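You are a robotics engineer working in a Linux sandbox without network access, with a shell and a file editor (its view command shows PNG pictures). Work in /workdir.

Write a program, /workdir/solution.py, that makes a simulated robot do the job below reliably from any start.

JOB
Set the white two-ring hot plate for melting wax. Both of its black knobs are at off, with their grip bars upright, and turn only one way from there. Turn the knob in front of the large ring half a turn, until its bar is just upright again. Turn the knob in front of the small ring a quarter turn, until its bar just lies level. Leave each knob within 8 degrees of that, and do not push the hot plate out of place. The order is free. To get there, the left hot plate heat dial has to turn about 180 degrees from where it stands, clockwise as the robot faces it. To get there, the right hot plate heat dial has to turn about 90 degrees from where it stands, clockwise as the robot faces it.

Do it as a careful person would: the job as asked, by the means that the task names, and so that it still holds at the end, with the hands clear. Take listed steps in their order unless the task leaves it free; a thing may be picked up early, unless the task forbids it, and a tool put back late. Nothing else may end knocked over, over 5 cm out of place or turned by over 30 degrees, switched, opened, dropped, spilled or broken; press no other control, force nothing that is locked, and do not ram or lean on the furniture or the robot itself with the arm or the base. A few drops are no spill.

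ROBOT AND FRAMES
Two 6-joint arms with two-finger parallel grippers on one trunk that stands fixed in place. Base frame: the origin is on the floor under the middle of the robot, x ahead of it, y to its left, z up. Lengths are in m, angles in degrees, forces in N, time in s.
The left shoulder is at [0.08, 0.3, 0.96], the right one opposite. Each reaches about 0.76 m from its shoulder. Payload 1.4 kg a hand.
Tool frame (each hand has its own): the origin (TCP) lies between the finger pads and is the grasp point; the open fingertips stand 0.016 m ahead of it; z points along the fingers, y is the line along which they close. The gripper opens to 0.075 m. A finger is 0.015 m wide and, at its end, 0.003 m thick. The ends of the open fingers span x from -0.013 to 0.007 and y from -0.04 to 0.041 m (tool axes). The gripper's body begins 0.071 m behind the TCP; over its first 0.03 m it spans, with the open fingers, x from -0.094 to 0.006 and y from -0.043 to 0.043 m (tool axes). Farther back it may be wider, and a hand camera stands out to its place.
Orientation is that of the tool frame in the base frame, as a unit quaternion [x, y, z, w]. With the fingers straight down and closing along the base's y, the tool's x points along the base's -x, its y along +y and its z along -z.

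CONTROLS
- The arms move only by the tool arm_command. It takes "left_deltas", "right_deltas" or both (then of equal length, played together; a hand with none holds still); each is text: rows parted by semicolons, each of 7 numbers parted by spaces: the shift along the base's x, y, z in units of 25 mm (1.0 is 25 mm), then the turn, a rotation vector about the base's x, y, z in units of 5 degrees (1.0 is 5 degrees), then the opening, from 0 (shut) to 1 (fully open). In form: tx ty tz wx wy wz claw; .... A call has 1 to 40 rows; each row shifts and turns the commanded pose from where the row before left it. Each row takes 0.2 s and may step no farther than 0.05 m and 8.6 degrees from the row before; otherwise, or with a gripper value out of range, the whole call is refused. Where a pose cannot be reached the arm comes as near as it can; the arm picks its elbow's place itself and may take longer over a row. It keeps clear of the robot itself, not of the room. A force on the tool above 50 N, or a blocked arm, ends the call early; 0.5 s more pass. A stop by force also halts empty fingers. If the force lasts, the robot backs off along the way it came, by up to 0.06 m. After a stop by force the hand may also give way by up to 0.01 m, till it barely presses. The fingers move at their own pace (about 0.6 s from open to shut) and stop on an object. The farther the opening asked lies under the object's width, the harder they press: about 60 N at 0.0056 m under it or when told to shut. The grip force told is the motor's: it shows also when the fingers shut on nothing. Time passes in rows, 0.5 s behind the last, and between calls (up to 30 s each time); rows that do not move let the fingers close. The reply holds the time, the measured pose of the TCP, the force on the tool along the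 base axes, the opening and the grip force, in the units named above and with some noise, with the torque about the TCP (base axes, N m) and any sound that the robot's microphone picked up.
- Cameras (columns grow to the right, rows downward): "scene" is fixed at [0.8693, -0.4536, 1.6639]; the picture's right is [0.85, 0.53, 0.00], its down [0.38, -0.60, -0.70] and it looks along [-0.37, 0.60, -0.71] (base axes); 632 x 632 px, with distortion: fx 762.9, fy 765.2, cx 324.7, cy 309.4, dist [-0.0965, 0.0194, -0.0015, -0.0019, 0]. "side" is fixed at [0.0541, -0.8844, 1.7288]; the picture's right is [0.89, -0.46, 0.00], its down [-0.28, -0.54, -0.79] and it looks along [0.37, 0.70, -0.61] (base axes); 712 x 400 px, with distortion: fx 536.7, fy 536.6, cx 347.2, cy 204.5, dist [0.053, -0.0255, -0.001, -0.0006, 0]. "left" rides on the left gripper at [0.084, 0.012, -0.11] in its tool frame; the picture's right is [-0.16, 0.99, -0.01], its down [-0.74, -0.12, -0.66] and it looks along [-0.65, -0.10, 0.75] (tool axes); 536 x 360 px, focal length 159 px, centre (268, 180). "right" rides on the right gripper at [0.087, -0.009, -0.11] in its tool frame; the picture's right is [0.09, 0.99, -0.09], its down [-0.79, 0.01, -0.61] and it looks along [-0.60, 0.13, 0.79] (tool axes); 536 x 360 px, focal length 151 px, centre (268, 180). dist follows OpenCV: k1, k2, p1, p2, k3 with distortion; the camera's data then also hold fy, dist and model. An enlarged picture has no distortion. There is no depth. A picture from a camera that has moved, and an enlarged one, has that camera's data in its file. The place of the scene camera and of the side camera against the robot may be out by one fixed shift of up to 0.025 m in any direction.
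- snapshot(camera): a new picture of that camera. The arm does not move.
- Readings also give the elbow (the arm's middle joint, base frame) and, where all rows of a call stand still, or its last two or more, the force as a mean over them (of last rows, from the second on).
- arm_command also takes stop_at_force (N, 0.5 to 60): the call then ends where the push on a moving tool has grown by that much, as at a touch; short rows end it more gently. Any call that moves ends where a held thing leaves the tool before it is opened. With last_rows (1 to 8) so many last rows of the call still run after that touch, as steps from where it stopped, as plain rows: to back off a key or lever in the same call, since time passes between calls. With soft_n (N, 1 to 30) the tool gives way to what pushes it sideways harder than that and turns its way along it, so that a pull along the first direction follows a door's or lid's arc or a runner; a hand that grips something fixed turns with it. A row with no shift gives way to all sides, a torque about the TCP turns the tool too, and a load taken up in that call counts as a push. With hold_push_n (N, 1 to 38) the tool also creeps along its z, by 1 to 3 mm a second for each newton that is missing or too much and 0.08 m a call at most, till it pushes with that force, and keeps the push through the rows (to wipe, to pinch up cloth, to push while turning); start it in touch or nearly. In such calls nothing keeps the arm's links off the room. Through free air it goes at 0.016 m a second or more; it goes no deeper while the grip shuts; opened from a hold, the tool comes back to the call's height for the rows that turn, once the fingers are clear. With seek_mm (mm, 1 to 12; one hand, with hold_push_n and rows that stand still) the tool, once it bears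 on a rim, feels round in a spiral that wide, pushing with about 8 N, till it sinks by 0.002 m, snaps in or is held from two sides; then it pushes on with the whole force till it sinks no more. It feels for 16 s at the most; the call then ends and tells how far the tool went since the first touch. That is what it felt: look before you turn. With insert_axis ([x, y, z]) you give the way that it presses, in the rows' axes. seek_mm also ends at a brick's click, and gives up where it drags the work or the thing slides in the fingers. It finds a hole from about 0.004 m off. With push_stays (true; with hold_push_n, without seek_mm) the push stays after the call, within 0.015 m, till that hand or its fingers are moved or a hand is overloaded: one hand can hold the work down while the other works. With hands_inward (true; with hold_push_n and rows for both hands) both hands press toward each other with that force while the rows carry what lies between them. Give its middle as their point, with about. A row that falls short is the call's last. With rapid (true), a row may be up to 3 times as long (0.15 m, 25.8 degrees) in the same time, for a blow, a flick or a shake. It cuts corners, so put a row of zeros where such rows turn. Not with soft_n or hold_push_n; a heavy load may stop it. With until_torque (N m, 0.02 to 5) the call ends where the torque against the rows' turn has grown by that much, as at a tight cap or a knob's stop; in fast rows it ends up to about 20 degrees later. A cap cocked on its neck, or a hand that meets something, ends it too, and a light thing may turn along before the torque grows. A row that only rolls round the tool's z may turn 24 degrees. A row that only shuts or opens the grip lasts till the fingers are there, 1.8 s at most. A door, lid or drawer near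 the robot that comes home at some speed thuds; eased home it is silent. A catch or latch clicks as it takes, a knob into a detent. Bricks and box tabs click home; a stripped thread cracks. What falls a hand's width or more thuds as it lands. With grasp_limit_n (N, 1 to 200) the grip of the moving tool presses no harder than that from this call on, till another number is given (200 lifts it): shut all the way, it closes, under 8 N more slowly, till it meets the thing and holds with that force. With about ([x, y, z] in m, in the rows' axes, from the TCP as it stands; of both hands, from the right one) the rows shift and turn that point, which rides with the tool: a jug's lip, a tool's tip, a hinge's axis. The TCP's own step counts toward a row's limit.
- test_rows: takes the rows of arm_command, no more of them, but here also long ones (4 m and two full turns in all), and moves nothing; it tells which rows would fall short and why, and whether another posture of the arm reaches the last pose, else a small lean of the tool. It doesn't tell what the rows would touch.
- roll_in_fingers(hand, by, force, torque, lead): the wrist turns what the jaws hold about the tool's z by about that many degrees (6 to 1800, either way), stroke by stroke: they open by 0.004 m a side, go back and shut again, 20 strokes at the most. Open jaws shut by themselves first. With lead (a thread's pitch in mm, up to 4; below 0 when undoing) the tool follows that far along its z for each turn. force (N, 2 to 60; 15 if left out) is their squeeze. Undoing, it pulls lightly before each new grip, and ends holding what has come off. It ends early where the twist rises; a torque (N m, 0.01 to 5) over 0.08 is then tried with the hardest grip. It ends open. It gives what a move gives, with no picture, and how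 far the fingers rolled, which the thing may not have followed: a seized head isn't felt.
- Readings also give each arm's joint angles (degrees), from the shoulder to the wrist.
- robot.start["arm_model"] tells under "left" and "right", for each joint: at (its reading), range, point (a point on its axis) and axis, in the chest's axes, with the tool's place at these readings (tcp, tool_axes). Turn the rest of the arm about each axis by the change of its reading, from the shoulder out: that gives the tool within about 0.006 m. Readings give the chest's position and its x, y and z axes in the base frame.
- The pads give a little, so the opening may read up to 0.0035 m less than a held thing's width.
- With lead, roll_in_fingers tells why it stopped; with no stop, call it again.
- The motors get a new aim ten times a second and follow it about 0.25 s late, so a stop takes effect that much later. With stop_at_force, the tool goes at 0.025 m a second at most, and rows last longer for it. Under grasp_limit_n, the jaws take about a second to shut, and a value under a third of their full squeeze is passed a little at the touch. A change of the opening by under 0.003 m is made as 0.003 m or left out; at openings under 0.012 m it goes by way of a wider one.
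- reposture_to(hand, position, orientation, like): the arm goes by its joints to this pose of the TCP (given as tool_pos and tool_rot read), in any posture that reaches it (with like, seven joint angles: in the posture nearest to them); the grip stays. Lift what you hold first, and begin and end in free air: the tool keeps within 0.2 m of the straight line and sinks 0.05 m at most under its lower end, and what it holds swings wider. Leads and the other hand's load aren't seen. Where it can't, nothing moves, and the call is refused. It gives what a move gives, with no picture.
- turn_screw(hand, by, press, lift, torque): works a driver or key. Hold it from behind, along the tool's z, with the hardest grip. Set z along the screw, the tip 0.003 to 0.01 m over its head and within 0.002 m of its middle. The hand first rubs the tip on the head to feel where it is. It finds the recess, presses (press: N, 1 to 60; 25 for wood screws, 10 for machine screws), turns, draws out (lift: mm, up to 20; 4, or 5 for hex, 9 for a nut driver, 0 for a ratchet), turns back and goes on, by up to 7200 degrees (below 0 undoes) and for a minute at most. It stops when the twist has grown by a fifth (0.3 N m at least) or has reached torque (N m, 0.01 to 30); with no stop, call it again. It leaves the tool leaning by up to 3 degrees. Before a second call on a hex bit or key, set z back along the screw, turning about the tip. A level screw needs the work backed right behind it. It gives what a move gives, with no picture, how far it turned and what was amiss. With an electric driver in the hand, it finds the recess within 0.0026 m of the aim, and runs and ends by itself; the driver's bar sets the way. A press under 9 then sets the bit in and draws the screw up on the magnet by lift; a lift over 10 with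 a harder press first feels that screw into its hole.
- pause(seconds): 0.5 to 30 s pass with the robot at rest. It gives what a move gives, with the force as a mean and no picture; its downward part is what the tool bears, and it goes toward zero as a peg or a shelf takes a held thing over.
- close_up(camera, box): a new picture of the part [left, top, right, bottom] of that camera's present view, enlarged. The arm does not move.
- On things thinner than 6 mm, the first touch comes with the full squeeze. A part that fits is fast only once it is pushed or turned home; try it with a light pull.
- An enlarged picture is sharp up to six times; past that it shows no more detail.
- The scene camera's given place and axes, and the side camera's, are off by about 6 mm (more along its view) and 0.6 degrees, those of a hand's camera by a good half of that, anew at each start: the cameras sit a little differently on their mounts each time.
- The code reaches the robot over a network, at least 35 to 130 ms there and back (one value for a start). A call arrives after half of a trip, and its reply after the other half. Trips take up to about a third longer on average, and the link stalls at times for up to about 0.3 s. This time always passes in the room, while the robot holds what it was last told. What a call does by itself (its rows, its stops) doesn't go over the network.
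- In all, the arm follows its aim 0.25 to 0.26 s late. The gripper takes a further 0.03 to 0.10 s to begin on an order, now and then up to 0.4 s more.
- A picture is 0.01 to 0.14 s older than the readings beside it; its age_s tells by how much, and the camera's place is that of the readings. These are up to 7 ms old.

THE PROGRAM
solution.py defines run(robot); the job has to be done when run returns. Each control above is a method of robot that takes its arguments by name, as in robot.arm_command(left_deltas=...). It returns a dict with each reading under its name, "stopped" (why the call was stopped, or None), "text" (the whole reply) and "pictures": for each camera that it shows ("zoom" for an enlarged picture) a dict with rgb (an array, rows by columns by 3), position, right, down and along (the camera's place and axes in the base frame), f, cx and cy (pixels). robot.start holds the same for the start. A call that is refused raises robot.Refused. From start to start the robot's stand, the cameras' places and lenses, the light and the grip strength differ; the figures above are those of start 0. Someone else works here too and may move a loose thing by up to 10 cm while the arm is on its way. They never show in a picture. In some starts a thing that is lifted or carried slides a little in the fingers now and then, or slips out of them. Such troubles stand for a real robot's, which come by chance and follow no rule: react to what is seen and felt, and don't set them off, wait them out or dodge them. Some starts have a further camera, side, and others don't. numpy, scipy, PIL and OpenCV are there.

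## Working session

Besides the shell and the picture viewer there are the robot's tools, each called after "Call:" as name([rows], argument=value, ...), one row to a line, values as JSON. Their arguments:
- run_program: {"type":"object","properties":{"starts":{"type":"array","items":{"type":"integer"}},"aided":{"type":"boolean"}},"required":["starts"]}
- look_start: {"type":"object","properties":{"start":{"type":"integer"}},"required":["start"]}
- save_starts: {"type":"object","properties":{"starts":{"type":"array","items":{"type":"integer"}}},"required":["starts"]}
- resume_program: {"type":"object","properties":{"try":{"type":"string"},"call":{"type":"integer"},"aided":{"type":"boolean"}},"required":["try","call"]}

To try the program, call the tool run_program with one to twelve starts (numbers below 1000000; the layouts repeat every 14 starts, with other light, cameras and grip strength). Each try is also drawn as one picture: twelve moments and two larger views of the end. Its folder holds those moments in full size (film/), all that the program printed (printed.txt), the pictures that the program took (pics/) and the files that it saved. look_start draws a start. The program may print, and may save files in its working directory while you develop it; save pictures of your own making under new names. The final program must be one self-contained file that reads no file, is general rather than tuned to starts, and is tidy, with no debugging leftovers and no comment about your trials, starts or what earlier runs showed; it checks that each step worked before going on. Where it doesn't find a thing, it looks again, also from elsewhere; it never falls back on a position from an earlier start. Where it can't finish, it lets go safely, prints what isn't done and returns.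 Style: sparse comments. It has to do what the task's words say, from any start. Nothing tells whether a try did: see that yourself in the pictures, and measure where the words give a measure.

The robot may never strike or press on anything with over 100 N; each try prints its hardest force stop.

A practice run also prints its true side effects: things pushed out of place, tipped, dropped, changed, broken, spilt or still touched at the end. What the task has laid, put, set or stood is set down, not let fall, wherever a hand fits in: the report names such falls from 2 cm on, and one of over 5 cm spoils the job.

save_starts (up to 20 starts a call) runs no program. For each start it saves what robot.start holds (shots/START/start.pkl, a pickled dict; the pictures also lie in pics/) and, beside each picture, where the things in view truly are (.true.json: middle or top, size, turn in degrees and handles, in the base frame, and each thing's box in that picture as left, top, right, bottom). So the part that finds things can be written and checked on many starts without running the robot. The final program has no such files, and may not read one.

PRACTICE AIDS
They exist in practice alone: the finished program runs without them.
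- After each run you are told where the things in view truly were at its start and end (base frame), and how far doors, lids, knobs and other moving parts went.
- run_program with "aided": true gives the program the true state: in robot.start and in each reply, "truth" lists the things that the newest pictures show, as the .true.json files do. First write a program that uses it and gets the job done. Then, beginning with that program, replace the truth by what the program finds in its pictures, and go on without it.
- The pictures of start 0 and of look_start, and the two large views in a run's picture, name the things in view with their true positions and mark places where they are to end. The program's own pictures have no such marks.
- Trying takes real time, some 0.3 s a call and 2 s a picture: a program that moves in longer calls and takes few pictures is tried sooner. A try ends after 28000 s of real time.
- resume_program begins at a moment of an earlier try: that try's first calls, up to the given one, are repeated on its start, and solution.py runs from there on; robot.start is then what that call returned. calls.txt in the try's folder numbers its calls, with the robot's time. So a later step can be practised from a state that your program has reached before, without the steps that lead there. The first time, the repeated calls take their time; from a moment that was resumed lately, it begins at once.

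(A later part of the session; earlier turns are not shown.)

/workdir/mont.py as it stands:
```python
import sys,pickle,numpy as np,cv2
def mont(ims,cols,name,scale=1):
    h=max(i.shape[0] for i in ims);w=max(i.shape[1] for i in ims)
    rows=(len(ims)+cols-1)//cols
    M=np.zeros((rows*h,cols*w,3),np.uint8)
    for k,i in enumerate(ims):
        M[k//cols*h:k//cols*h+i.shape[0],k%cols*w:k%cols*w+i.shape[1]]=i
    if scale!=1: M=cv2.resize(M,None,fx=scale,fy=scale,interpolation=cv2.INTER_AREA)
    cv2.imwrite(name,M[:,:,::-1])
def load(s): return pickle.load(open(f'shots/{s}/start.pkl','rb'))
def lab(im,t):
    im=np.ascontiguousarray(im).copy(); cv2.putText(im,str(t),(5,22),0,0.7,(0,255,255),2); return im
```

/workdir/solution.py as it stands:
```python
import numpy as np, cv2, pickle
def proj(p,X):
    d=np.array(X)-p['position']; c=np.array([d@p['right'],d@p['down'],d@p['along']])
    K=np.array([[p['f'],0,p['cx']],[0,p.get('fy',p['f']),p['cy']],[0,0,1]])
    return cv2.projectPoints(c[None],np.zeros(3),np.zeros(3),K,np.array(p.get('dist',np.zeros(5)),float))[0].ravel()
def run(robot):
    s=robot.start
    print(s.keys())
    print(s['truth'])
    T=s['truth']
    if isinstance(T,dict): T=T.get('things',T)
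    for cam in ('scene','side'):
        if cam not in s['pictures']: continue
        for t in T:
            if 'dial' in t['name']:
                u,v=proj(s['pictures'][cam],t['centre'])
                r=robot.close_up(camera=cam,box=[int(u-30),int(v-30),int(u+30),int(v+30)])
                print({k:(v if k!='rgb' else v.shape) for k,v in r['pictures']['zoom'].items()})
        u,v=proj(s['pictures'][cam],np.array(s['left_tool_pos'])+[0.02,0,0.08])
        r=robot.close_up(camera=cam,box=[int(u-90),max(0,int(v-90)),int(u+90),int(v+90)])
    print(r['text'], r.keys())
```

Call:
run_program(starts=[15,6], aided=true)

```text
start 15: the program ran to its end; ended at 1 s after 6 calls; force stops 0; side effects: none; picture: runs/002_start15/film.png
truly, at the start (base frame, m): left hot plate heat dial middle [0.649, 0.398, 0.961], turned to 210.0 degrees (shut 210.0, open 0.0); right hot plate heat dial middle [0.667, 0.168, 0.961], turned to 210.0 degrees (shut 210.0, open 0.0); kettle switch middle [0.431, -0.477, 0.94], turned to -0.0 degrees (shut 0.0, open 14.0); kettle base cord middle [0.446, 0.518, 0.949]; kettle base plug middle [0.447, 0.571, 1.068], turned 4.0 degrees; kettle middle [0.525, -0.446, 1.016], turned -86.0 degrees; kettle base middle [0.465, 0.331, 0.929], turned -86.0 degrees; kitchen scale tare button middle [0.616, -0.143, 0.937], slid to -0.0 (shut 0.0, open 0.002); left glassware cupboard door middle [0.399, -0.187, 0.499], turned to 0.0 degrees (shut 0.0, open 94.0); trivet middle [0.448, 0.102, 0.927], turned -49.0 degrees; whelk shell middle [0.745, -0.313, 0.933], turned -46.0 degrees; top craft drawer unit drawer middle [0.561, 0.291, 0.784], slid to 0.0 (shut 0.0, open 0.475); kitchen scale middle [0.687, -0.07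, 0.927], turned -77.0 degrees
truly, at the end (base frame, m): left hot plate heat dial middle [0.649, 0.398, 0.961], turned to 210.0 degrees (shut 210.0, open 0.0); right hot plate heat dial middle [0.667, 0.168, 0.961], turned to 210.0 degrees (shut 210.0, open 0.0); kettle switch middle [0.431, -0.477, 0.94], turned to -0.0 degrees (shut 0.0, open 14.0); kettle base cord middle [0.446, 0.518, 0.949]; kettle base plug middle [0.447, 0.571, 1.068], turned 4.0 degrees; kettle middle [0.525, -0.446, 1.016], turned -86.0 degrees; kettle base middle [0.465, 0.331, 0.929], turned -86.0 degrees; kitchen scale tare button middle [0.616, -0.143, 0.937], slid to -0.0 (shut 0.0, open 0.002); left glassware cupboard door middle [0.399, -0.187, 0.499], turned to 0.0 degrees (shut 0.0, open 94.0); trivet middle [0.448, 0.102, 0.927], turned -49.0 degrees; whelk shell middle [0.745, -0.313, 0.933], turned -46.0 degrees; top craft drawer unit drawer middle [0.561, 0.291, 0.784], slid to 0.0 (shut 0.0, open 0.475); kitchen scale middle [0.687, -0.07, 0.927], turned -77.0 degrees
truly, parts that move: left hot plate heat dial turns from 210 (shut) to 0 (open) degrees: 210 at the start, 210 to 210 on the way, 210 at the end; right hot plate heat dial turns from 210 (shut) to 0 (open) degrees: 210 at the start, 210 to 210 on the way, 210 at the end; kettle switch turns from 0 (shut) to 14 (open) degrees: -0 at the start, -0 to -0 on the way, -0 at the end; kitchen scale tare button slides from 0 (shut) to 2 (open) mm: -0 at the start, -0 to -0 on the way, -0 at the end; left glassware cupboard door turns from 0 (shut) to 94 (open) degrees: 0 at the start, 0 to 0 on the way, 0 at the end; top craft drawer unit drawer slides from 0 (shut) to 475 (open) mm: 0 at the start, 0 to 0 on the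 way, 0 at the end
ize': [0.219, 0.156, 0.196], 'yaw': -86.0, 'tilt': 0, 'foot_top_z': [0.918, 1.114], 'handles': [[0.532, -0.539, 1.031]]}, {'name': 'kettle base', 'centre': [0.465, 0.331, 0.929], 'size': [0.179, 0.179, 0.023], 'yaw': -86.0, 'tilt': 0, 'foot_top_z': [0.918, 0.941]}, {'name': 'kitchen scale tare button', 'centre': [0.616, -0.143, 0.937], 'handles': [[0.616, -0.143, 0.938]], 'moves': 'slides', 'axis': [0.0, 0.0, -1.0], 'now': -0.0, 'shut_open': [0.0, 0.002]}, {'name': 'left glassware cupboard door', 'centre': [0.399, -0.187, 0.499], 'handles': [[0.364, -0.365, 0.756]], 'moves': 'turns', 'axis': [0.0, 0.0, -1.0], 'pivot': [0.374, 0.023, 0.498], 'now': 0.0, 'shut_open': [0.0, 94.0]}, {'name': 'trivet', 'centre': [0.448, 0.102, 0.927], 'size': [0.18, 0.18, 0.018], 'yaw': -49.0, 'tilt': 0, 'foot_top_z': [0.918, 0.936]}, {'name': 'whelk shell', 'centre': [0.745, -0.313, 0.933], 'size': [0.043, 0.021, 0.021], 'yaw': -46.0, 'tilt': 0, 'foot_top_z': [0.923, 0.944]}, {'name': 'top craft drawer unit drawer', 'centre': [0.561, 0.291, 0.784], 'handles': [[0.314, 0.272, 0.801]], 'moves': 'slides', 'axis': [-1.0, -0.08, 0.0], 'now': 0.0, 'shut_open': [0.0, 0.475]}, {'name': 'kitchen scale', 'centre': [0.687, -0.07, 0.927], 'size': [0.17, 0.22, 0.018], 'yaw': -77.0, 'tilt': 0, 'foot_top_z': [0.918, 0.936]}]
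{'position': array([ 0.2571, -0.6455,  1.4871]), 'right': array([ 0.9687, -0.2484,  0.    ]), 'down': array([-0.0931, -0.3632, -0.927 ]), 'along': array([ 0.2303,  0.898 , -0.3749]), 'f': 8015.2, 'cx': -468.1, 'cy': -149.9, 'age_s': 0.088, 'rgb': (632, 632, 3)}
{'position': array([ 0.2571, -0.6455,  1.4871]), 'right': array([ 0.9687, -0.2484,  0.    ]), 'down': array([-0.0931, -0.3632, -0.927 ]), 'along': array([ 0.2303,  0.898 , -0.3749]), 'f': 7914.8, 'cx': -1191.0, 'cy': -875.9, 'age_s': 0.108, 'rgb': (632, 632, 3)}
{'position': array([ 0.8454, -0.5776,  1.4858]), 'right': array([0.9003, 0.4353, 0.    ]), 'down': array([ 0.1809, -0.3741, -0.9096]), 'along': array([-0.3959,  0.8189, -0.4156]), 'f': 3588.9, 'cx': -450.2, 'cy': -48.8, 'age_s': 0.088, 'rgb': (398, 712, 3)}
{'position': array([ 0.8454, -0.5776,  1.4858]), 'right': array([0.9003, 0.4353, 0.    ]), 'down': array([ 0.1809, -0.3741, -0.9096]), 'along': array([-0.3959,  0.8189, -0.4156]), 'f': 3593.9, 'cx': -299.1, 'cy': -459.8, 'age_s': 0.108, 'rgb': (398, 712, 3)}
2.21 times; it has an f, cx and cy of its own dict_keys(['stopped', 'text', '2.21 times; it has an f, cx and cy of its own', 'truth', 'pictures'])

start 6: the program ran to its end; ended at 1 s after 6 calls; force stops 0; side effects: none; picture: runs/002_start6/film.png
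truly, at the start (base frame, m): left hot plate heat dial middle [0.653, 0.402, 0.95], turned to 210.0 degrees (shut 210.0, open 0.0); right hot plate heat dial middle [0.674, 0.173, 0.95], turned to 210.0 degrees (shut 210.0, open 0.0); kettle switch middle [0.449, -0.476, 0.929], turned to -0.0 degrees (shut 0.0, open 14.0); kettle base plug middle [0.448, 0.572, 1.057], turned 5.0 degrees; kettle base cord middle [0.448, 0.519, 0.938]; kettle base middle [0.47, 0.333, 0.918], turned -85.0 degrees; kettle middle [0.543, -0.443, 1.005], turned -85.0 degrees; kettle lid middle [0.541, -0.415, 1.106], turned to -0.0 degrees (shut 0.0, open 82.0); trivet middle [0.465, 0.016, 0.916], turned -139.0 degrees; scallop shell middle [0.697, -0.306, 0.916], turned -81.0 degrees; cockle shell middle [0.695, -0.374, 0.917], turned -69.0 degrees; kitchen scale tare button middle [0.667, -0.119, 0.926], slid to -0.0 (shut 0.0, open 0.002); whelk shell middle [0.701, -0.426, 0.921], turned 70.0 degrees; left glassware cupboard door middle [0.412, -0.186, 0.488], turned to 0.0 degrees (shut 0.0, open 94.0); top craft drawer unit drawer middle [0.566, 0.294, 0.773], slid to 0.0 (shut 0.0, open 0.475)
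truly, at the end (base frame, m): left hot plate heat dial middle [0.653, 0.402, 0.95], turned to 210.0 degrees (shut 210.0, open 0.0); right hot plate heat dial middle [0.674, 0.173, 0.95], turned to 210.0 degrees (shut 210.0, open 0.0); kettle switch middle [0.449, -0.476, 0.929], turned to -0.0 degrees (shut 0.0, open 14.0); kettle base plug middle [0.448, 0.572, 1.057], turned 5.0 degrees; kettle base cord middle [0.448, 0.519, 0.938]; kettle base middle [0.47, 0.333, 0.918], turned -85.0 degrees; kettle middle [0.543, -0.443, 1.005], turned -85.0 degrees; kettle lid middle [0.541, -0.415, 1.106], turned to -0.0 degrees (shut 0.0, open 82.0); trivet middle [0.465, 0.016, 0.916], turned -139.0 degrees; scallop shell middle [0.697, -0.306, 0.916], turned -81.0 degrees; cockle shell middle [0.695, -0.374, 0.917], turned -69.0 degrees; kitchen scale tare button middle [0.667, -0.119, 0.926], slid to -0.0 (shut 0.0, open 0.002); whelk shell middle [0.701, -0.426, 0.921], turned 70.0 degrees; left glassware cupboard door middle [0.412, -0.186, 0.488], turned to 0.0 degrees (shut 0.0, open 94.0); top craft drawer unit drawer middle [0.566, 0.294, 0.773], slid to 0.0 (shut 0.0, open 0.475)
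truly, parts that move: left hot plate heat dial turns from 210 (shut) to 0 (open) degrees: 210 at the start, 210 to 210 on the way, 210 at the end; right hot plate heat dial turns from 210 (shut) to 0 (open) degrees: 210 at the start, 210 to 210 on the way, 210 at the end; kettle switch turns from 0 (shut) to 14 (open) degrees: -0 at the start, -0 to -0 on the way, -0 at the end; kettle lid turns from 0 (shut) to 82 (open) degrees: -0 at the start, -0 to -0 on the way, -0 at the end; kitchen scale tare button slides from 0 (shut) to 2 (open) mm: -0 at the start, -0 to -0 on the way, -0 at the end; left glassware cupboard door turns from 0 (shut) to 94 (open) degrees: 0 at the start, 0 to 0 on the way, 0 at the end; top craft drawer unit drawer slides from 0 (shut) to 475 (open) mm: 0 at the start, 0 to 0 on the way, 0 at the end
1.129]], 'moves': 'turns', 'axis': [1.0, 0.09, 0.0], 'pivot': [0.546, -0.473, 1.106], 'now': -0.0, 'shut_open': [0.0, 82.0]}, {'name': 'trivet', 'centre': [0.465, 0.016, 0.916], 'size': [0.18, 0.18, 0.018], 'yaw': -139.0, 'tilt': 0, 'foot_top_z': [0.907, 0.925]}, {'name': 'scallop shell', 'centre': [0.697, -0.306, 0.916], 'size': [0.055, 0.046, 0.009], 'yaw': -81.0, 'tilt': 0, 'foot_top_z': [0.912, 0.921]}, {'name': 'cockle shell', 'centre': [0.695, -0.374, 0.917], 'size': [0.034, 0.03, 0.011], 'yaw': -69.0, 'tilt': 7, 'foot_top_z': [0.91, 0.925]}, {'name': 'kitchen scale tare button', 'centre': [0.667, -0.119, 0.926], 'handles': [[0.667, -0.119, 0.927]], 'moves': 'slides', 'axis': [0.0, 0.0, -1.0], 'now': -0.0, 'shut_open': [0.0, 0.002]}, {'name': 'whelk shell', 'centre': [0.701, -0.426, 0.921], 'size': [0.037, 0.018, 0.018], 'yaw': 70.0, 'tilt': 0, 'foot_top_z': [0.912, 0.929]}, {'name': 'left glassware cupboard door', 'centre': [0.412, -0.186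, 0.488], 'handles': [[0.38, -0.365, 0.745]], 'moves': 'turns', 'axis': [0.0, 0.0, -1.0], 'pivot': [0.384, 0.023, 0.487], 'now': 0.0, 'shut_open': [0.0, 94.0]}, {'name': 'top craft drawer unit drawer', 'centre': [0.566, 0.294, 0.773], 'handles': [[0.32, 0.27, 0.79]], 'moves': 'slides', 'axis': [-1.0, -0.09, 0.0], 'now': 0.0, 'shut_open': [0.0, 0.475]}]
{'position': array([ 1.0131, -0.3963,  1.5477]), 'right': array([0.754 , 0.6569, 0.    ]), 'down': array([ 0.3397, -0.3899, -0.8559]), 'along': array([-0.5622,  0.6453, -0.5172]), 'f': 7914.8, 'cx': -1626.8, 'cy': -282.2, 'age_s': 0.09, 'rgb': (632, 632, 3)}
{'position': array([ 1.0131, -0.3963,  1.5477]), 'right': array([0.754 , 0.6569, 0.    ]), 'down': array([ 0.3397, -0.3899, -0.8559]), 'along': array([-0.5622,  0.6453, -0.5172]), 'f': 7936.9, 'cx': -764.1, 'cy': -1275.6, 'age_s': 0.113, 'rgb': (632, 632, 3)}
{'position': array([ 0.0053, -1.172 ,  1.965 ]), 'right': array([ 0.9558, -0.2939,  0.    ]), 'down': array([-0.1763, -0.5733, -0.8001]), 'along': array([ 0.2352,  0.7648, -0.5998]), 'f': 3598.8, 'cx': 73.6, 'cy': 579.4, 'age_s': 0.082, 'rgb': (398, 712, 3)}
{'position': array([ 0.0053, -1.172 ,  1.965 ]), 'right': array([ 0.9558, -0.2939,  0.    ]), 'down': array([-0.1763, -0.5733, -0.8001]), 'along': array([ 0.2352,  0.7648, -0.5998]), 'f': 3593.9, 'cx': -131.2, 'cy': 353.7, 'age_s': 0.048, 'rgb': (398, 712, 3)}
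2.22 times; it has an f, cx and cy of its own dict_keys(['stopped', 'text', '2.22 times; it has an f, cx and cy of its own', 'truth', 'pictures'])
```

```bash
cd /workdir; ls runs/002_start15 runs/002_start15/*/; python3 -c "
from mont import *
import glob
f=sorted(glob.glob('runs/002_start*/pics/*zoom*.png'));print(f)
mont([cv2.imread(x)[:,:,::-1] for x in f],3,'v/m1.png',0.65)
"
```

```text
runs/002_start15:
calls.txt
film
film.png
pics
printed.txt
solution.py

runs/002_start15/film/:
00_0s.png
01_0s.png
02_0s.png
03_0s.png
04_0s.png
05_0s.png
06_1s.png
07_1s.png
08_1s.png
09_1s.png
10_1s.png
11_1s.png

runs/002_start15/pics/:
000_left.json
000_left.png
000_right.json
000_right.png
000_scene.json
000_scene.png
000_side.json
000_side.png
001_zoom.json
001_zoom.png
002_zoom.json
002_zoom.png
003_zoom.json
003_zoom.png
004_zoom.json
004_zoom.png
005_zoom.json
005_zoom.png
006_zoom.json
006_zoom.png
['runs/002_start15/pics/001_zoom.png', 'runs/002_start15/pics/002_zoom.png', 'runs/002_start15/pics/003_zoom.png', 'runs/002_start15/pics/004_zoom.png', 'runs/002_start15/pics/005_zoom.png', 'runs/002_start15/pics/006_zoom.png', 'runs/002_start6/pics/001_zoom.png', 'runs/002_start6/pics/002_zoom.png', 'runs/002_start6/pics/003_zoom.png', 'runs/002_start6/pics/004_zoom.png', 'runs/002_start6/pics/005_zoom.png', 'runs/002_start6/pics/006_zoom.png']
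```

View /workdir/v/m1.png

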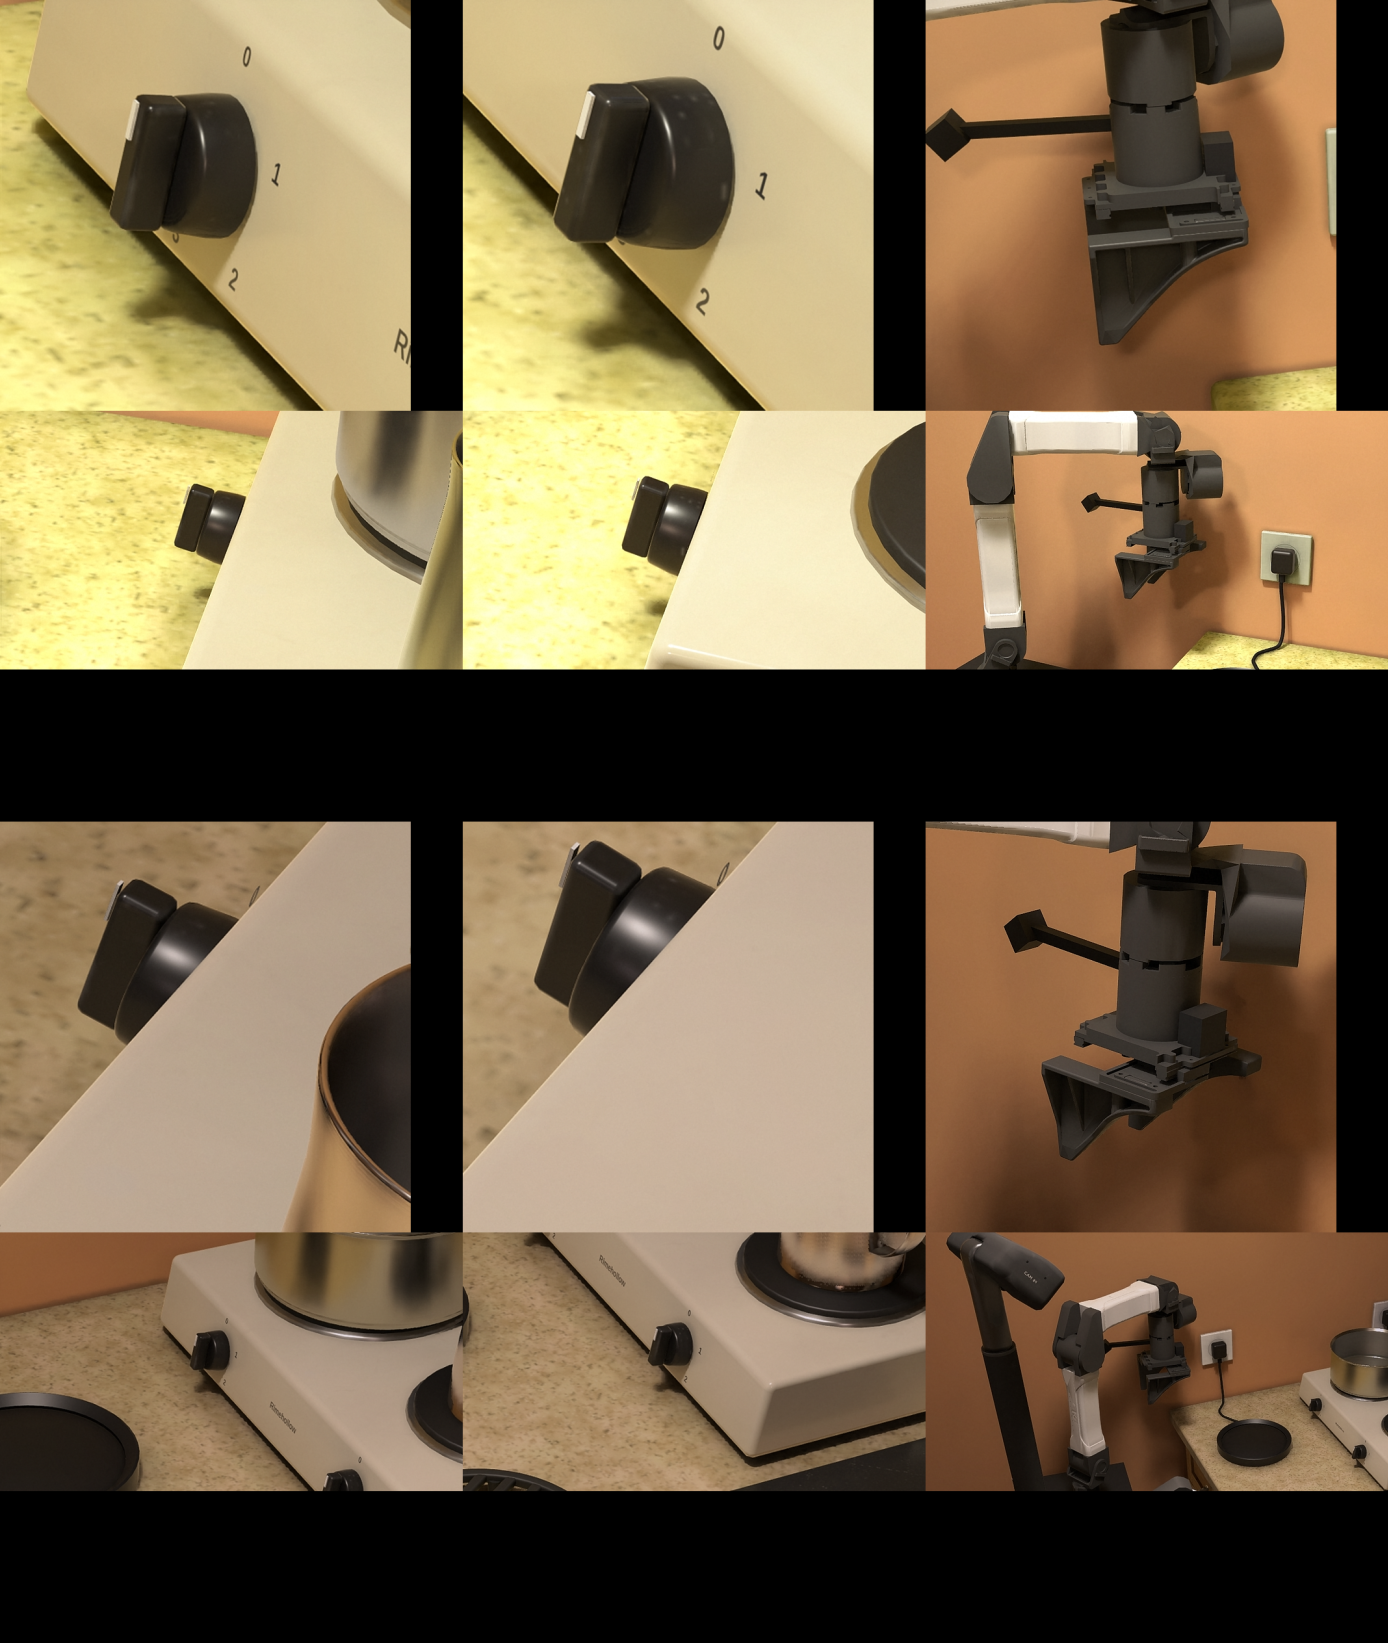

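```bash
cd /workdir; cat > util.py <<'E'
import numpy as np, cv2, json
from scipy.spatial.transform import Rotation as Rot
def pic(path):
    p=json.load(open(path+'.json')); p={k:(np.array(v) if isinstance(v,list) else v) for k,v in p.items()}
    p['rgb']=cv2.imread(path+'.png')[:,:,::-1].copy(); return p
def proj(p,X):
    X=np.atleast_2d(X); d=X-p['position']; c=np.c_[d@p['right'],d@p['down'],d@p['along']]
    K=np.array([[p['f'],0,p['cx']],[0,p.get('fy',p['f']),p['cy']],[0,0,1]])
    return cv2.projectPoints(c,np.zeros(3),np.zeros(3),K,np.array(p.get('dist',np.zeros(5)),float))[0].reshape(-1,2)
E
cat > t1.py <<'E'
from util import *
from mont import *
d=load(15)
p=pic('runs/002_start15/pics/003_zoom')
R=Rot.from_quat(d['left_tool_rot']).as_matrix(); t=np.array(d['left_tool_pos'])
im=cv2.resize(p['rgb'],None,fx=2,fy=2); im=(255*(im/255.)**0.6).astype(np.uint8)
def line(a,b,c):
    q=proj(p,np.array([a,b])@R.T+t)*2; cv2.line(im,tuple(map(int,q[0])),tuple(map(int,q[1])),c,1)
for x in np.arange(-0.1,0.021,0.02): line([x,-0.04,0.02],[x,-0.04,-0.08],(0,255,0) if abs(x)>1e-6 else (255,0,0))
for z in np.arange(-0.08,0.021,0.02): line([-0.1,-0.04,z],[0.02,-0.04,z],(0,255,0) if abs(z)>1e-6 else (255,0,0))
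for x in np.arange(-0.14,0.121,0.02): line([x,0,-0.1],[x,0,-0.2],(0,255,255) if abs(x)>1e-6 else (255,0,0))
for z in np.arange(-0.2,-0.099,0.02): line([-0.14,0,z],[0.12,0,z],(0,255,255))
q=proj(p,d['pictures']['left']['position'])[0]*2; cv2.circle(im,tuple(map(int,q)),4,(255,0,255),-1)
cv2.imwrite('v/m1.png',im[:,:,::-1])
for s in range(20):
    d=load(s)
    for h in('left','right'):
        R=Rot.from_quat(d[h+'_tool_rot']).as_matrix(); t=np.array(d[h+'_tool_pos']);c=d['pictures'][h]
        print(h[0],np.round(R.T@(c['position']-t),3),np.round(R.T@c['along'],2),np.round(R.T@c['right'],2),c['f'],end=' | ')
    print()
E
python3 t1.py
```

```text
l [ 0.085  0.012 -0.111] [-0.65 -0.1   0.75] [-0.16  0.99 -0.  ] 159.0 | r [ 0.088 -0.009 -0.11 ] [-0.6   0.13  0.79] [ 0.09  0.99 -0.09] 150.9 | 
l [ 0.084  0.013 -0.11 ] [-0.54 -0.12  0.83] [-0.1   0.99  0.08] 172.4 | r [ 0.079 -0.003 -0.107] [-0.66  0.    0.76] [0.01 1.   0.  ] 180.7 | 
l [ 0.081  0.004 -0.107] [-0.66 -0.04  0.75] [-0.06  1.    0.  ] 160.0 | r [ 0.082 -0.01  -0.105] [-0.6   0.12  0.79] [ 0.13  0.99 -0.06] 160.4 | 
l [ 0.081  0.009 -0.11 ] [-0.67 -0.05  0.74] [-0.13  0.99 -0.06] 182.8 | r [ 0.083 -0.013 -0.11 ] [-0.66  0.02  0.75] [0.12 0.99 0.07] 158.2 | 
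l [ 0.081  0.012 -0.107] [-0.62 -0.08  0.78] [-0.08  1.    0.04] 178.8 | r [ 0.085 -0.011 -0.109] [-0.6   0.11  0.79] [ 0.11  0.99 -0.06] 152.2 | 
l [ 0.082  0.002 -0.109] [-0.56 -0.08  0.82] [-0.19  0.98 -0.04] 171.9 | r [ 0.081 -0.006 -0.108] [-0.6   0.03  0.8 ] [0.16 0.98 0.08] 182.1 | 
l [ 0.077  0.009 -0.108] [-0.55 -0.02  0.83] [-0.07  1.   -0.02] 169.9 | r [ 0.086 -0.008 -0.107] [-0.61  0.04  0.8 ] [ 0.05  1.   -0.01] 181.3 | 
l [ 0.081  0.008 -0.109] [-0.63 -0.13  0.76] [-0.07  0.99  0.11] 188.5 | r [ 0.091 -0.01  -0.111] [-0.63  0.01  0.77] [ 0.01  1.   -0.01] 164.7 | 
l [ 0.085  0.005 -0.106] [-0.6  -0.09  0.79] [-0.1   0.99  0.03] 166.6 | r [ 0.084 -0.011 -0.11 ] [-0.54  0.12  0.83] [ 0.06  0.99 -0.1 ] 155.2 | 
l [ 0.085  0.004 -0.11 ] [-0.61 -0.06  0.79] [-0.07  1.    0.03] 186.3 | r [ 0.081 -0.005 -0.109] [-0.66  0.1   0.75] [ 0.1   0.99 -0.04] 176.9 | 
l [ 0.08   0.007 -0.109] [-0.66 -0.08  0.75] [-0.14  0.99 -0.02] 171.3 | r [ 0.086 -0.005 -0.107] [-0.63 -0.    0.77] [0.14 0.98 0.12] 177.1 | 
l [ 0.086  0.011 -0.111] [-0.54 -0.04  0.84] [-0.02  1.    0.04] 179.7 | r [ 0.084 -0.01  -0.105] [-0.59  0.    0.81] [-0.    1.   -0.01] 157.2 | 
l [ 0.085  0.003 -0.111] [-0.57  0.    0.82] [-0.12  0.99 -0.09] 164.8 | r [ 0.088 -0.003 -0.107] [-0.61  0.09  0.78] [ 0.15  0.99 -0.  ] 177.1 | 
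l [ 0.081  0.003 -0.109] [-0.59 -0.02  0.81] [-0.    1.    0.03] 172.6 | r [ 0.08  -0.007 -0.108] [-0.59  0.    0.81] [0.08 1.   0.06] 159.9 | 
l [ 0.081  0.013 -0.108] [-0.64 -0.13  0.76] [-0.15  0.99  0.04] 173.5 | r [ 0.085 -0.012 -0.108] [-0.59  0.1   0.8 ] [ 0.09  0.99 -0.06] 180.0 | 
l [ 0.086  0.005 -0.109] [-0.59 -0.01  0.81] [-0.14  0.99 -0.09] 187.6 | r [ 0.086 -0.005 -0.105] [-0.58  0.05  0.81] [ 0.02  1.   -0.05] 162.2 | 
l [ 0.079  0.013 -0.109] [-0.6  -0.12  0.79] [-0.06  0.99  0.1 ] 175.5 | r [ 0.077 -0.01  -0.106] [-0.55  0.07  0.83] [ 0.13  0.99 -0.  ] 166.4 | 
l [ 0.082  0.011 -0.111] [-0.55 -0.03  0.83] [-0.12  0.99 -0.04] 150.4 | r [ 0.083 -0.011 -0.106] [-0.56 -0.01  0.83] [0.14 0.98 0.11] 172.8 | 
l [ 0.085  0.009 -0.11 ] [-0.62 -0.04  0.78] [-0.16  0.98 -0.07] 156.6 | r [ 0.079 -0.004 -0.106] [-0.64 -0.    0.77] [0.08 0.99 0.07] 167.8 | 
l [ 0.085  0.013 -0.111] [-0.58  0.01  0.81] [-0.03  1.   -0.03] 158.4 | r [ 0.09  -0.011 -0.111] [-0.54  0.12  0.83] [ 0.05  0.99 -0.11] 166.9 | 
```

View /workdir/v/m1.png

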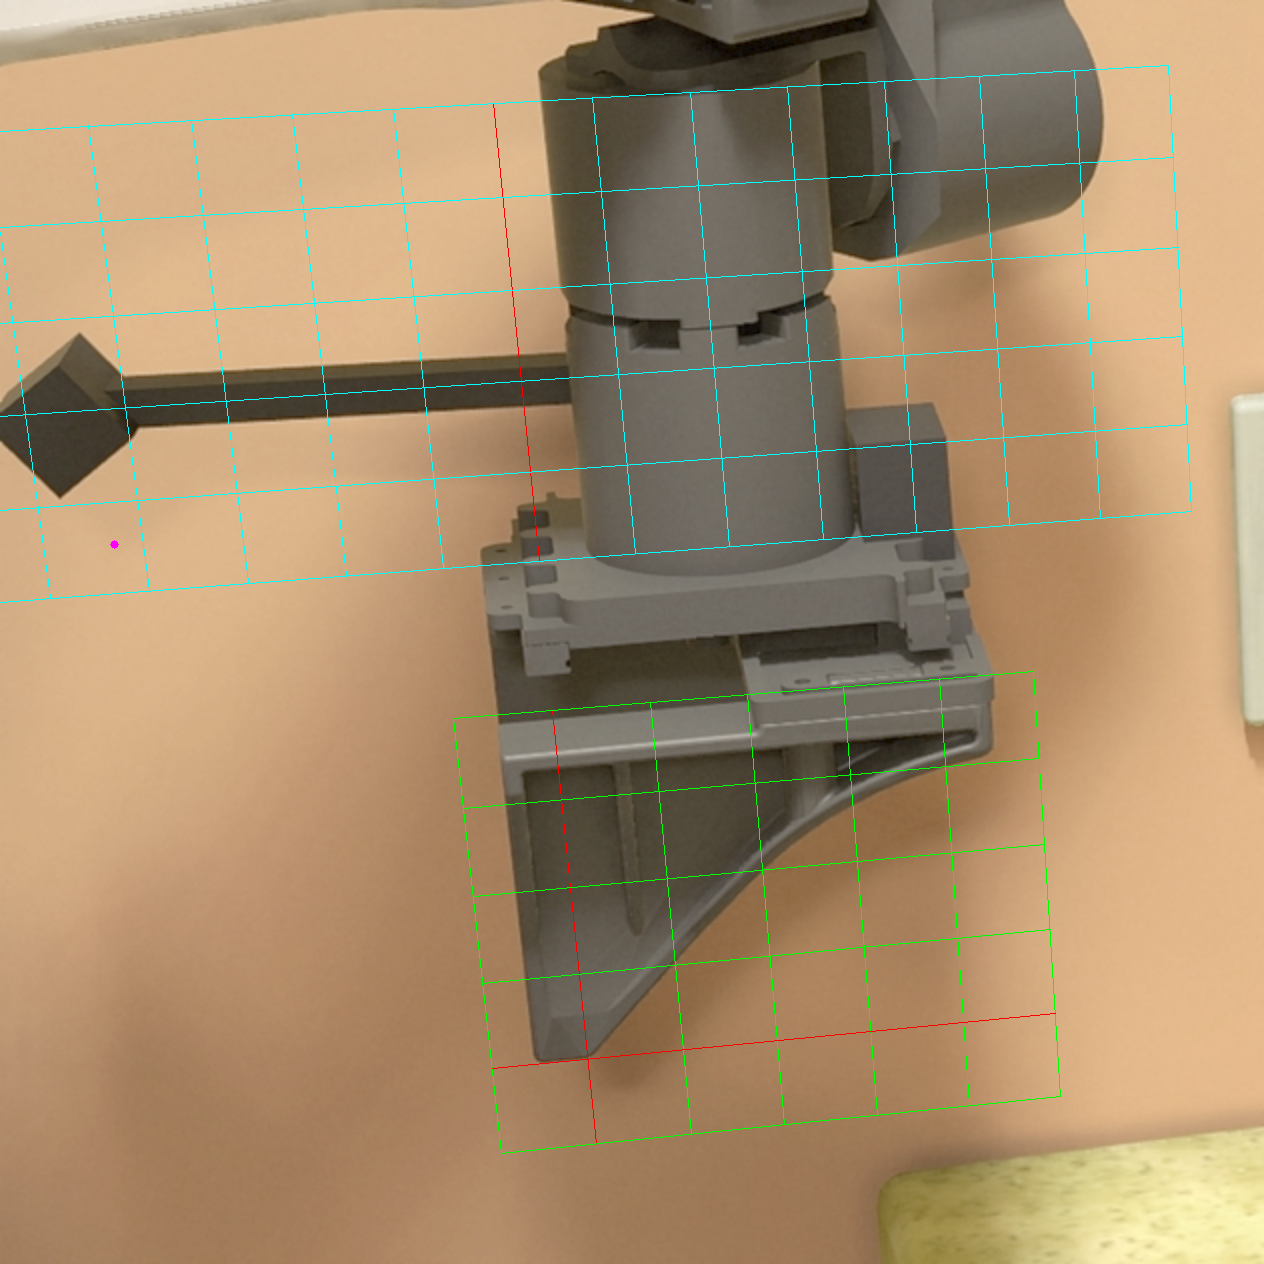

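```bash
cd /workdir; cat > base.py <<'E'
import numpy as np, cv2, pickle
from scipy.spatial.transform import Rotation as Rot
np.set_printoptions(precision=4,suppress=True,linewidth=160)
UP=np.array([0,0,1.])
def unit(v): return np.asarray(v,float)/np.linalg.norm(v)
def proj(p,X):
    X=np.atleast_2d(X); d=X-p['position']; c=np.c_[d@p['right'],d@p['down'],d@p['along']]
    K=np.array([[p['f'],0,p['cx']],[0,p.get('fy',p['f']),p['cy']],[0,0,1]])
    return cv2.projectPoints(c,np.zeros(3),np.zeros(3),K,np.array(p.get('dist',np.zeros(5)),float))[0].reshape(-1,2)
def frame(n):
    n=unit(n); r=unit(np.cross(UP,n)); w=np.cross(n,r); return np.c_[r,w,n]
def grip_rot(F,alpha,theta):
    r,w,n=F.T; a,t=np.radians([alpha,theta]); b=np.cos(t)*w+np.sin(t)*r
    z=-(np.cos(a)*n+np.sin(a)*b); x=np.sin(a)*n-np.cos(a)*b
    return np.c_[x,np.cross(z,x),z]
class Arm:
    def __init__(s,robot,side):
        s.robot,s.side=robot,side; s.read(robot.start); s.cp,s.cR=s.p.copy(),s.R.copy(); s.claw=1.
    def read(s,r):
        s.r=r; s.p=np.array(r[s.side+'_tool_pos']); s.R=Rot.from_quat(r[s.side+'_tool_rot']).as_matrix()
    def log(s,tag=''):
        r=s.r;h=s.side
        print(tag,'t',r['clock'],'p',s.p,'err',np.round((s.p-s.cp)*1000,1),np.round(np.degrees(Rot.from_matrix(s.R@s.cR.T).as_rotvec()),1),'F',r[h+'_wrist_force'],r[h+'_torque'],'w',r[h+'_gripper_width'],r[h+'_gripper_force'],'q',r[h+'_joint angles'],r['stopped'])
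    def path(s,poses,claw=None,**kw):
        if claw is not None: s.claw=claw
        rows=[]
        for p,R in poses:
            d=(p-s.cp)/0.025; w=np.degrees(Rot.from_matrix(R@s.cR.T).as_rotvec())/5
            rows.append(' '.join('%.5f'%x for x in [*d,*w,s.claw])); s.cp,s.cR=p.copy(),R.copy()
        for i in range(0,len(rows),40):
            s.read(s.robot.arm_command(**{s.side+'_deltas':';'.join(rows[i:i+40])},**kw))
    def go(s,p,R=None,claw=None,step=0.02,turn=6,hold=1,**kw):
        R=s.cR if R is None else R; p=np.array(p,float)
        w=Rot.from_matrix(R@s.cR.T).as_rotvec()
        n=int(max(1,np.ceil(np.linalg.norm(p-s.cp)/step),np.ceil(np.degrees(np.linalg.norm(w))/turn)))
        P=[(s.cp+(p-s.cp)*k/n,Rot.from_rotvec(w*k/n).as_matrix()@s.cR) for k in range(1,n+1)]
        s.path(P+[P[-1]]*hold,claw,**kw)
def zoom(robot,cam,pic,X,half):
    u,v=proj(pic,X)[0]; H,W=pic['rgb'].shape[:2]; hw=half*W/H
    u=np.clip(u,hw,W-hw);v=np.clip(v,half,H-half)
    return robot.close_up(camera=cam,box=[int(u-hw),int(v-half),int(u+hw),int(v+half)])
def dial(r,side):
    return next((t for t in r['truth'] if t['name'].startswith(side+' hot plate')),None)
E
cat base.py > solution.py; cat >> solution.py <<'E'
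def run(robot):
    s=robot.start; sc=s['pictures']['scene']
    a=Arm(robot,'left'); k=dial(s,'left'); k2=dial(s,'right')
    c=np.array(k['centre']); F=frame(k['axis'])
    a.go([a.cp[0],a.cp[1],1.08]); a.log('up'); print(a.r['text'], a.r['pictures'].keys())
    a.go(a.cp); a.log('same')
    a.go(a.cp); a.log('same')
    F0=frame([-1,0,0.18])
    a.go([0.45,0.22,1.05],grip_rot(F0,40,0)); a.log('look')
    robot.snapshot(camera='left')
    for d,al,th,cl in((0.10,40,0,1),(0.05,38,0,0.75),(0.05,38,30,0.75),(0.05,38,55,0.75),(0.05,38,0,0.0)):
        a.go(c+F[:,2]*d+[0,0,0.015],grip_rot(F,al,th),cl); a.log('pre')
        p=robot.snapshot(camera='left')['pictures']['left']
        zoom(robot,'left',p,c,45)
        zoom(robot,'scene',sc,a.p-a.R[:,2]*0.04,90)
        zoom(robot,'side',s['pictures']['side'],a.p-a.R[:,2]*0.04,50)
E
```

```text
(no output)
```

Call:
run_program(starts=[15], aided=true)

```text
start 15: the program ran to its end; ended at 21 s after 30 calls; force stops 0; side effects: none; picture: runs/003_start15/film.png
truly, at the start (base frame, m): left hot plate heat dial middle [0.649, 0.398, 0.961], turned to 210.0 degrees (shut 210.0, open 0.0); right hot plate heat dial middle [0.667, 0.168, 0.961], turned to 210.0 degrees (shut 210.0, open 0.0); kettle switch middle [0.431, -0.477, 0.94], turned to -0.0 degrees (shut 0.0, open 14.0); kettle base cord middle [0.446, 0.518, 0.949]; kettle base plug middle [0.447, 0.571, 1.068], turned 4.0 degrees; kettle middle [0.525, -0.446, 1.016], turned -86.0 degrees; kettle base middle [0.465, 0.331, 0.929], turned -86.0 degrees; kitchen scale tare button middle [0.616, -0.143, 0.937], slid to -0.0 (shut 0.0, open 0.002); left glassware cupboard door middle [0.399, -0.187, 0.499], turned to 0.0 degrees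 (shut 0.0, open 94.0); trivet middle [0.448, 0.102, 0.927], turned -49.0 degrees; whelk shell middle [0.745, -0.313, 0.933], turned -46.0 degrees; top craft drawer unit drawer middle [0.561, 0.291, 0.784], slid to 0.0 (shut 0.0, open 0.475); kitchen scale middle [0.687, -0.07, 0.927], turned -77.0 degrees
truly, at the end (base frame, m): left hot plate heat dial middle [0.649, 0.398, 0.961], turned to 210.0 degrees (shut 210.0, open 0.0); right hot plate heat dial middle [0.667, 0.168, 0.961], turned to 210.0 degrees (shut 210.0, open 0.0); kettle base middle [0.468, 0.338, 0.929], turned -80.0 degrees; top craft drawer unit drawer middle [0.561, 0.291, 0.784], slid to 0.0 (shut 0.0, open 0.475); kettle base cord middle [0.441, 0.521, 0.949]; kettle switch middle [0.431, -0.477, 0.94], turned to -0.0 degrees (shut 0.0, open 14.0); hot plate middle [0.799, 0.294, 0.96], turned -86.0 degrees; melting pan middle [0.878, 0.415, 1.059], turned 4.0 degrees; kettle base plug middle [0.447, 0.571, 1.068], turned 4.0 degrees; kettle middle [0.525, -0.446, 1.016], turned -86.0 degrees; wax pouring pitcher middle [0.815, 0.159, 1.066], turned -86.0 degrees; trivet middle [0.448, 0.102, 0.927], turned -49.0 degrees; second craft drawer unit drawer middle [0.561, 0.291, 0.632], slid to 0.0 (shut 0.0, open 0.475); kitchen scale tare button middle [0.616, -0.143, 0.937], slid to -0.0 (shut 0.0, open 0.002); hot plate cord middle [0.949, 0.431, 0.937]; left glassware cupboard door middle [0.399, -0.187, 0.499], turned to 0.0 degrees (shut 0.0, open 94.0)
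truly, parts that move: left hot plate heat dial turns from 210 (shut) to 0 (open) degrees: 210 at the start, 210 to 210 on the way, 210 at the end; right hot plate heat dial turns from 210 (shut) to 0 (open) degrees: 210 at the start, 210 to 210 on the way, 210 at the end; kettle switch turns from 0 (shut) to 14 (open) degrees: -0 at the start, -0 to -0 on the way, -0 at the end; kitchen scale tare button slides from 0 (shut) to 2 (open) mm: -0 at the start, -0 to -0 on the way, -0 at the end; left glassware cupboard door turns from 0 (shut) to 94 (open) degrees: 0 at the start, 0 to 0 on the way, 0 at the end; top craft drawer unit drawer slides from 0 (shut) to 475 (open) mm: 0 at the start, 0 to 0 on the way, 0 at the end; second craft drawer unit drawer slides from 0 (shut) to 475 (open) mm: 0 at the start, 0 to 0 on the way, 0 at the end
-1.1, -0.3, -0.8] [0.05, -0.03, 0.01] w 0.0749 0.0 q [-36.2, 1.4, 0.0, 90.8, 87.7, 90.4, -35.9] None
clock: 0.8
left_tool_pos: [0.2362, 0.4626, 1.0343]
left_tool_rot: [-0.003, 1.0, 0.004, -0.002]
left_wrist_force: [-1.1, -0.3, -0.8]
left_torque: [0.05, -0.03, 0.01]
left_gripper_width: 0.0749
left_gripper_force: 0.0
left_joint angles: [-36.2, 1.4, 0.0, 90.8, 87.7, 90.4, -35.9]
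left_elbow: [0.0808, 0.3159, 1.2241]
left hand out of reach, approached as far as the arm can: row 1 (row 1: joint 4 at its end (1 is at the shoulder); short by 0.015 m and 0.0 degrees)
right_tool_pos: [0.3067, -0.3024, 0.8845]
right_tool_rot: [0.0, 1.0, -0.003, 0.004]
right_wrist_force: [-0.5, -0.5, 0.3]
right_torque: [0.0, 0.0, -0.04]
right_gripper_width: 0.0749
right_gripper_force: 0.0
right_joint angles: [-0.3, 7.9, 0.0, 118.3, 53.4, 90.3, -0.3]
right_elbow: [0.1161, -0.2998, 1.2219]
left joints allow a turn about the tool's z of: [60.0, -150.0]
chest position: [0.0001, -0.0002, 0.96]
chest axes: [[1.0, 0.0, 0.0], [0.0, 1.0, 0.0], [0.0, 0.0, 1.0]] dict_keys([])
same t 1.8 p [0.2362 0.4626 1.0343] err [ -0.3  -0.3 -45.7] [-0.   0.1  0. ] F [-0.6, -0.3, -1.2] [0.03, -0.05, 0.0] w 0.0749 0.0 q [-36.2, 1.4, 0.0, 90.8, 87.7, 90.4, -35.9] None
same t 2.8 p [0.2362 0.4626 1.0343] err [ -0.3  -0.3 -45.7] [-0.   0.1  0. ] F [-1.1, -0.9, -1.6] [-0.02, -0.03, -0.04] w 0.0749 0.0 q [-36.2, 1.4, 0.0, 90.8, 87.7, 90.4, -35.9] None
look t 7.0 p [0.4492 0.2196 1.006 ] err [ -0.8  -0.4 -44. ] [-0.2 -0.3 -0.4] F [-0.6, 1.9, -0.4] [0.0, -0.01, -0.04] w 0.0749 0.1 q [14.1, 1.4, 0.0, 103.5, 35.8, 98.6, 10.7] None
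pre t 10.2 p [0.548  0.3885 0.9498] err [ -3.   -1.5 -44.2] [-0.1  0.2  0.2] F [-4.7, -1.2, -1.1] [0.01, 0.04, 0.03] w 0.0749 0.1 q [-11.2, 24.2, 0.0, 88.1, 28.4, 86.0, -4.9] None
pre t 12.1 p [0.5982 0.3953 0.9414] err [ -1.8   1.3 -43.6] [ 0.3 -0.2 -0.2] F [-6.3, -0.6, -1.2] [-0.02, -0.05, -0.05] w 0.0559 0.2 q [-10.9, 34.2, 0.0, 76.0, 28.0, 86.0, -4.9] None
pre t 14.5 p [0.6032 0.391  0.9489] err [  3.2  -3.  -36.1] [-0.3 -1.  -0.6] F [0.7, -1.2, 3.5] [-0.12, -0.02, -0.05] w 0.0559 0.1 q [-2.1, 33.1, 0.0, 81.3, 19.6, 109.1, -22.7] None
pre t 16.8 p [0.6069 0.3912 0.9591] err [  6.9  -2.8 -25.9] [-0.4 -3.  -0.2] F [0.2, -0.3, 3.1] [-0.14, -0.02, -0.01] w 0.0559 0.1 q [3.3, 33.5, 0.0, 90.3, 0.9, 126.4, -42.7] None
pre t 20.1 p [0.5998 0.3937 0.9424] err [ -0.2  -0.3 -42.6] [ 0.7 -0.5 -0.2] F [-5.0, -1.3, -2.2] [0.06, -0.03, -0.01] w 0.0 43.3 q [-10.6, 34.3, 0.0, 75.9, 27.8, 86.3, -5.0] None
```

```bash
cd /workdir; python3 -c "
from mont import *
import glob
f=sorted(glob.glob('runs/003_start15/pics/*.png'))[4:];print(f)
f=[f[i] for i in (0,1,2,5,6,7,13,14,15,16,18,19)]
mont([cv2.resize(cv2.imread(x)[:,:,::-1],None,fx=(k:=min(536/cv2.imread(x).shape[1],420/cv2.imread(x).shape[0])),fy=k) for x in f],3,'v/m1.png',1)
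"
```

```text
['runs/003_start15/pics/006_left.png', 'runs/003_start15/pics/008_left.png', 'runs/003_start15/pics/009_zoom.png', 'runs/003_start15/pics/010_zoom.png', 'runs/003_start15/pics/011_zoom.png', 'runs/003_start15/pics/014_left.png', 'runs/003_start15/pics/015_zoom.png', 'runs/003_start15/pics/016_zoom.png', 'runs/003_start15/pics/017_zoom.png', 'runs/003_start15/pics/019_left.png', 'runs/003_start15/pics/020_zoom.png', 'runs/003_start15/pics/021_zoom.png', 'runs/003_start15/pics/022_zoom.png', 'runs/003_start15/pics/024_left.png', 'runs/003_start15/pics/025_zoom.png', 'runs/003_start15/pics/026_zoom.png', 'runs/003_start15/pics/028_zoom.png', 'runs/003_start15/pics/030_left.png', 'runs/003_start15/pics/031_zoom.png', 'runs/003_start15/pics/032_zoom.png', 'runs/003_start15/pics/033_zoom.png']
```

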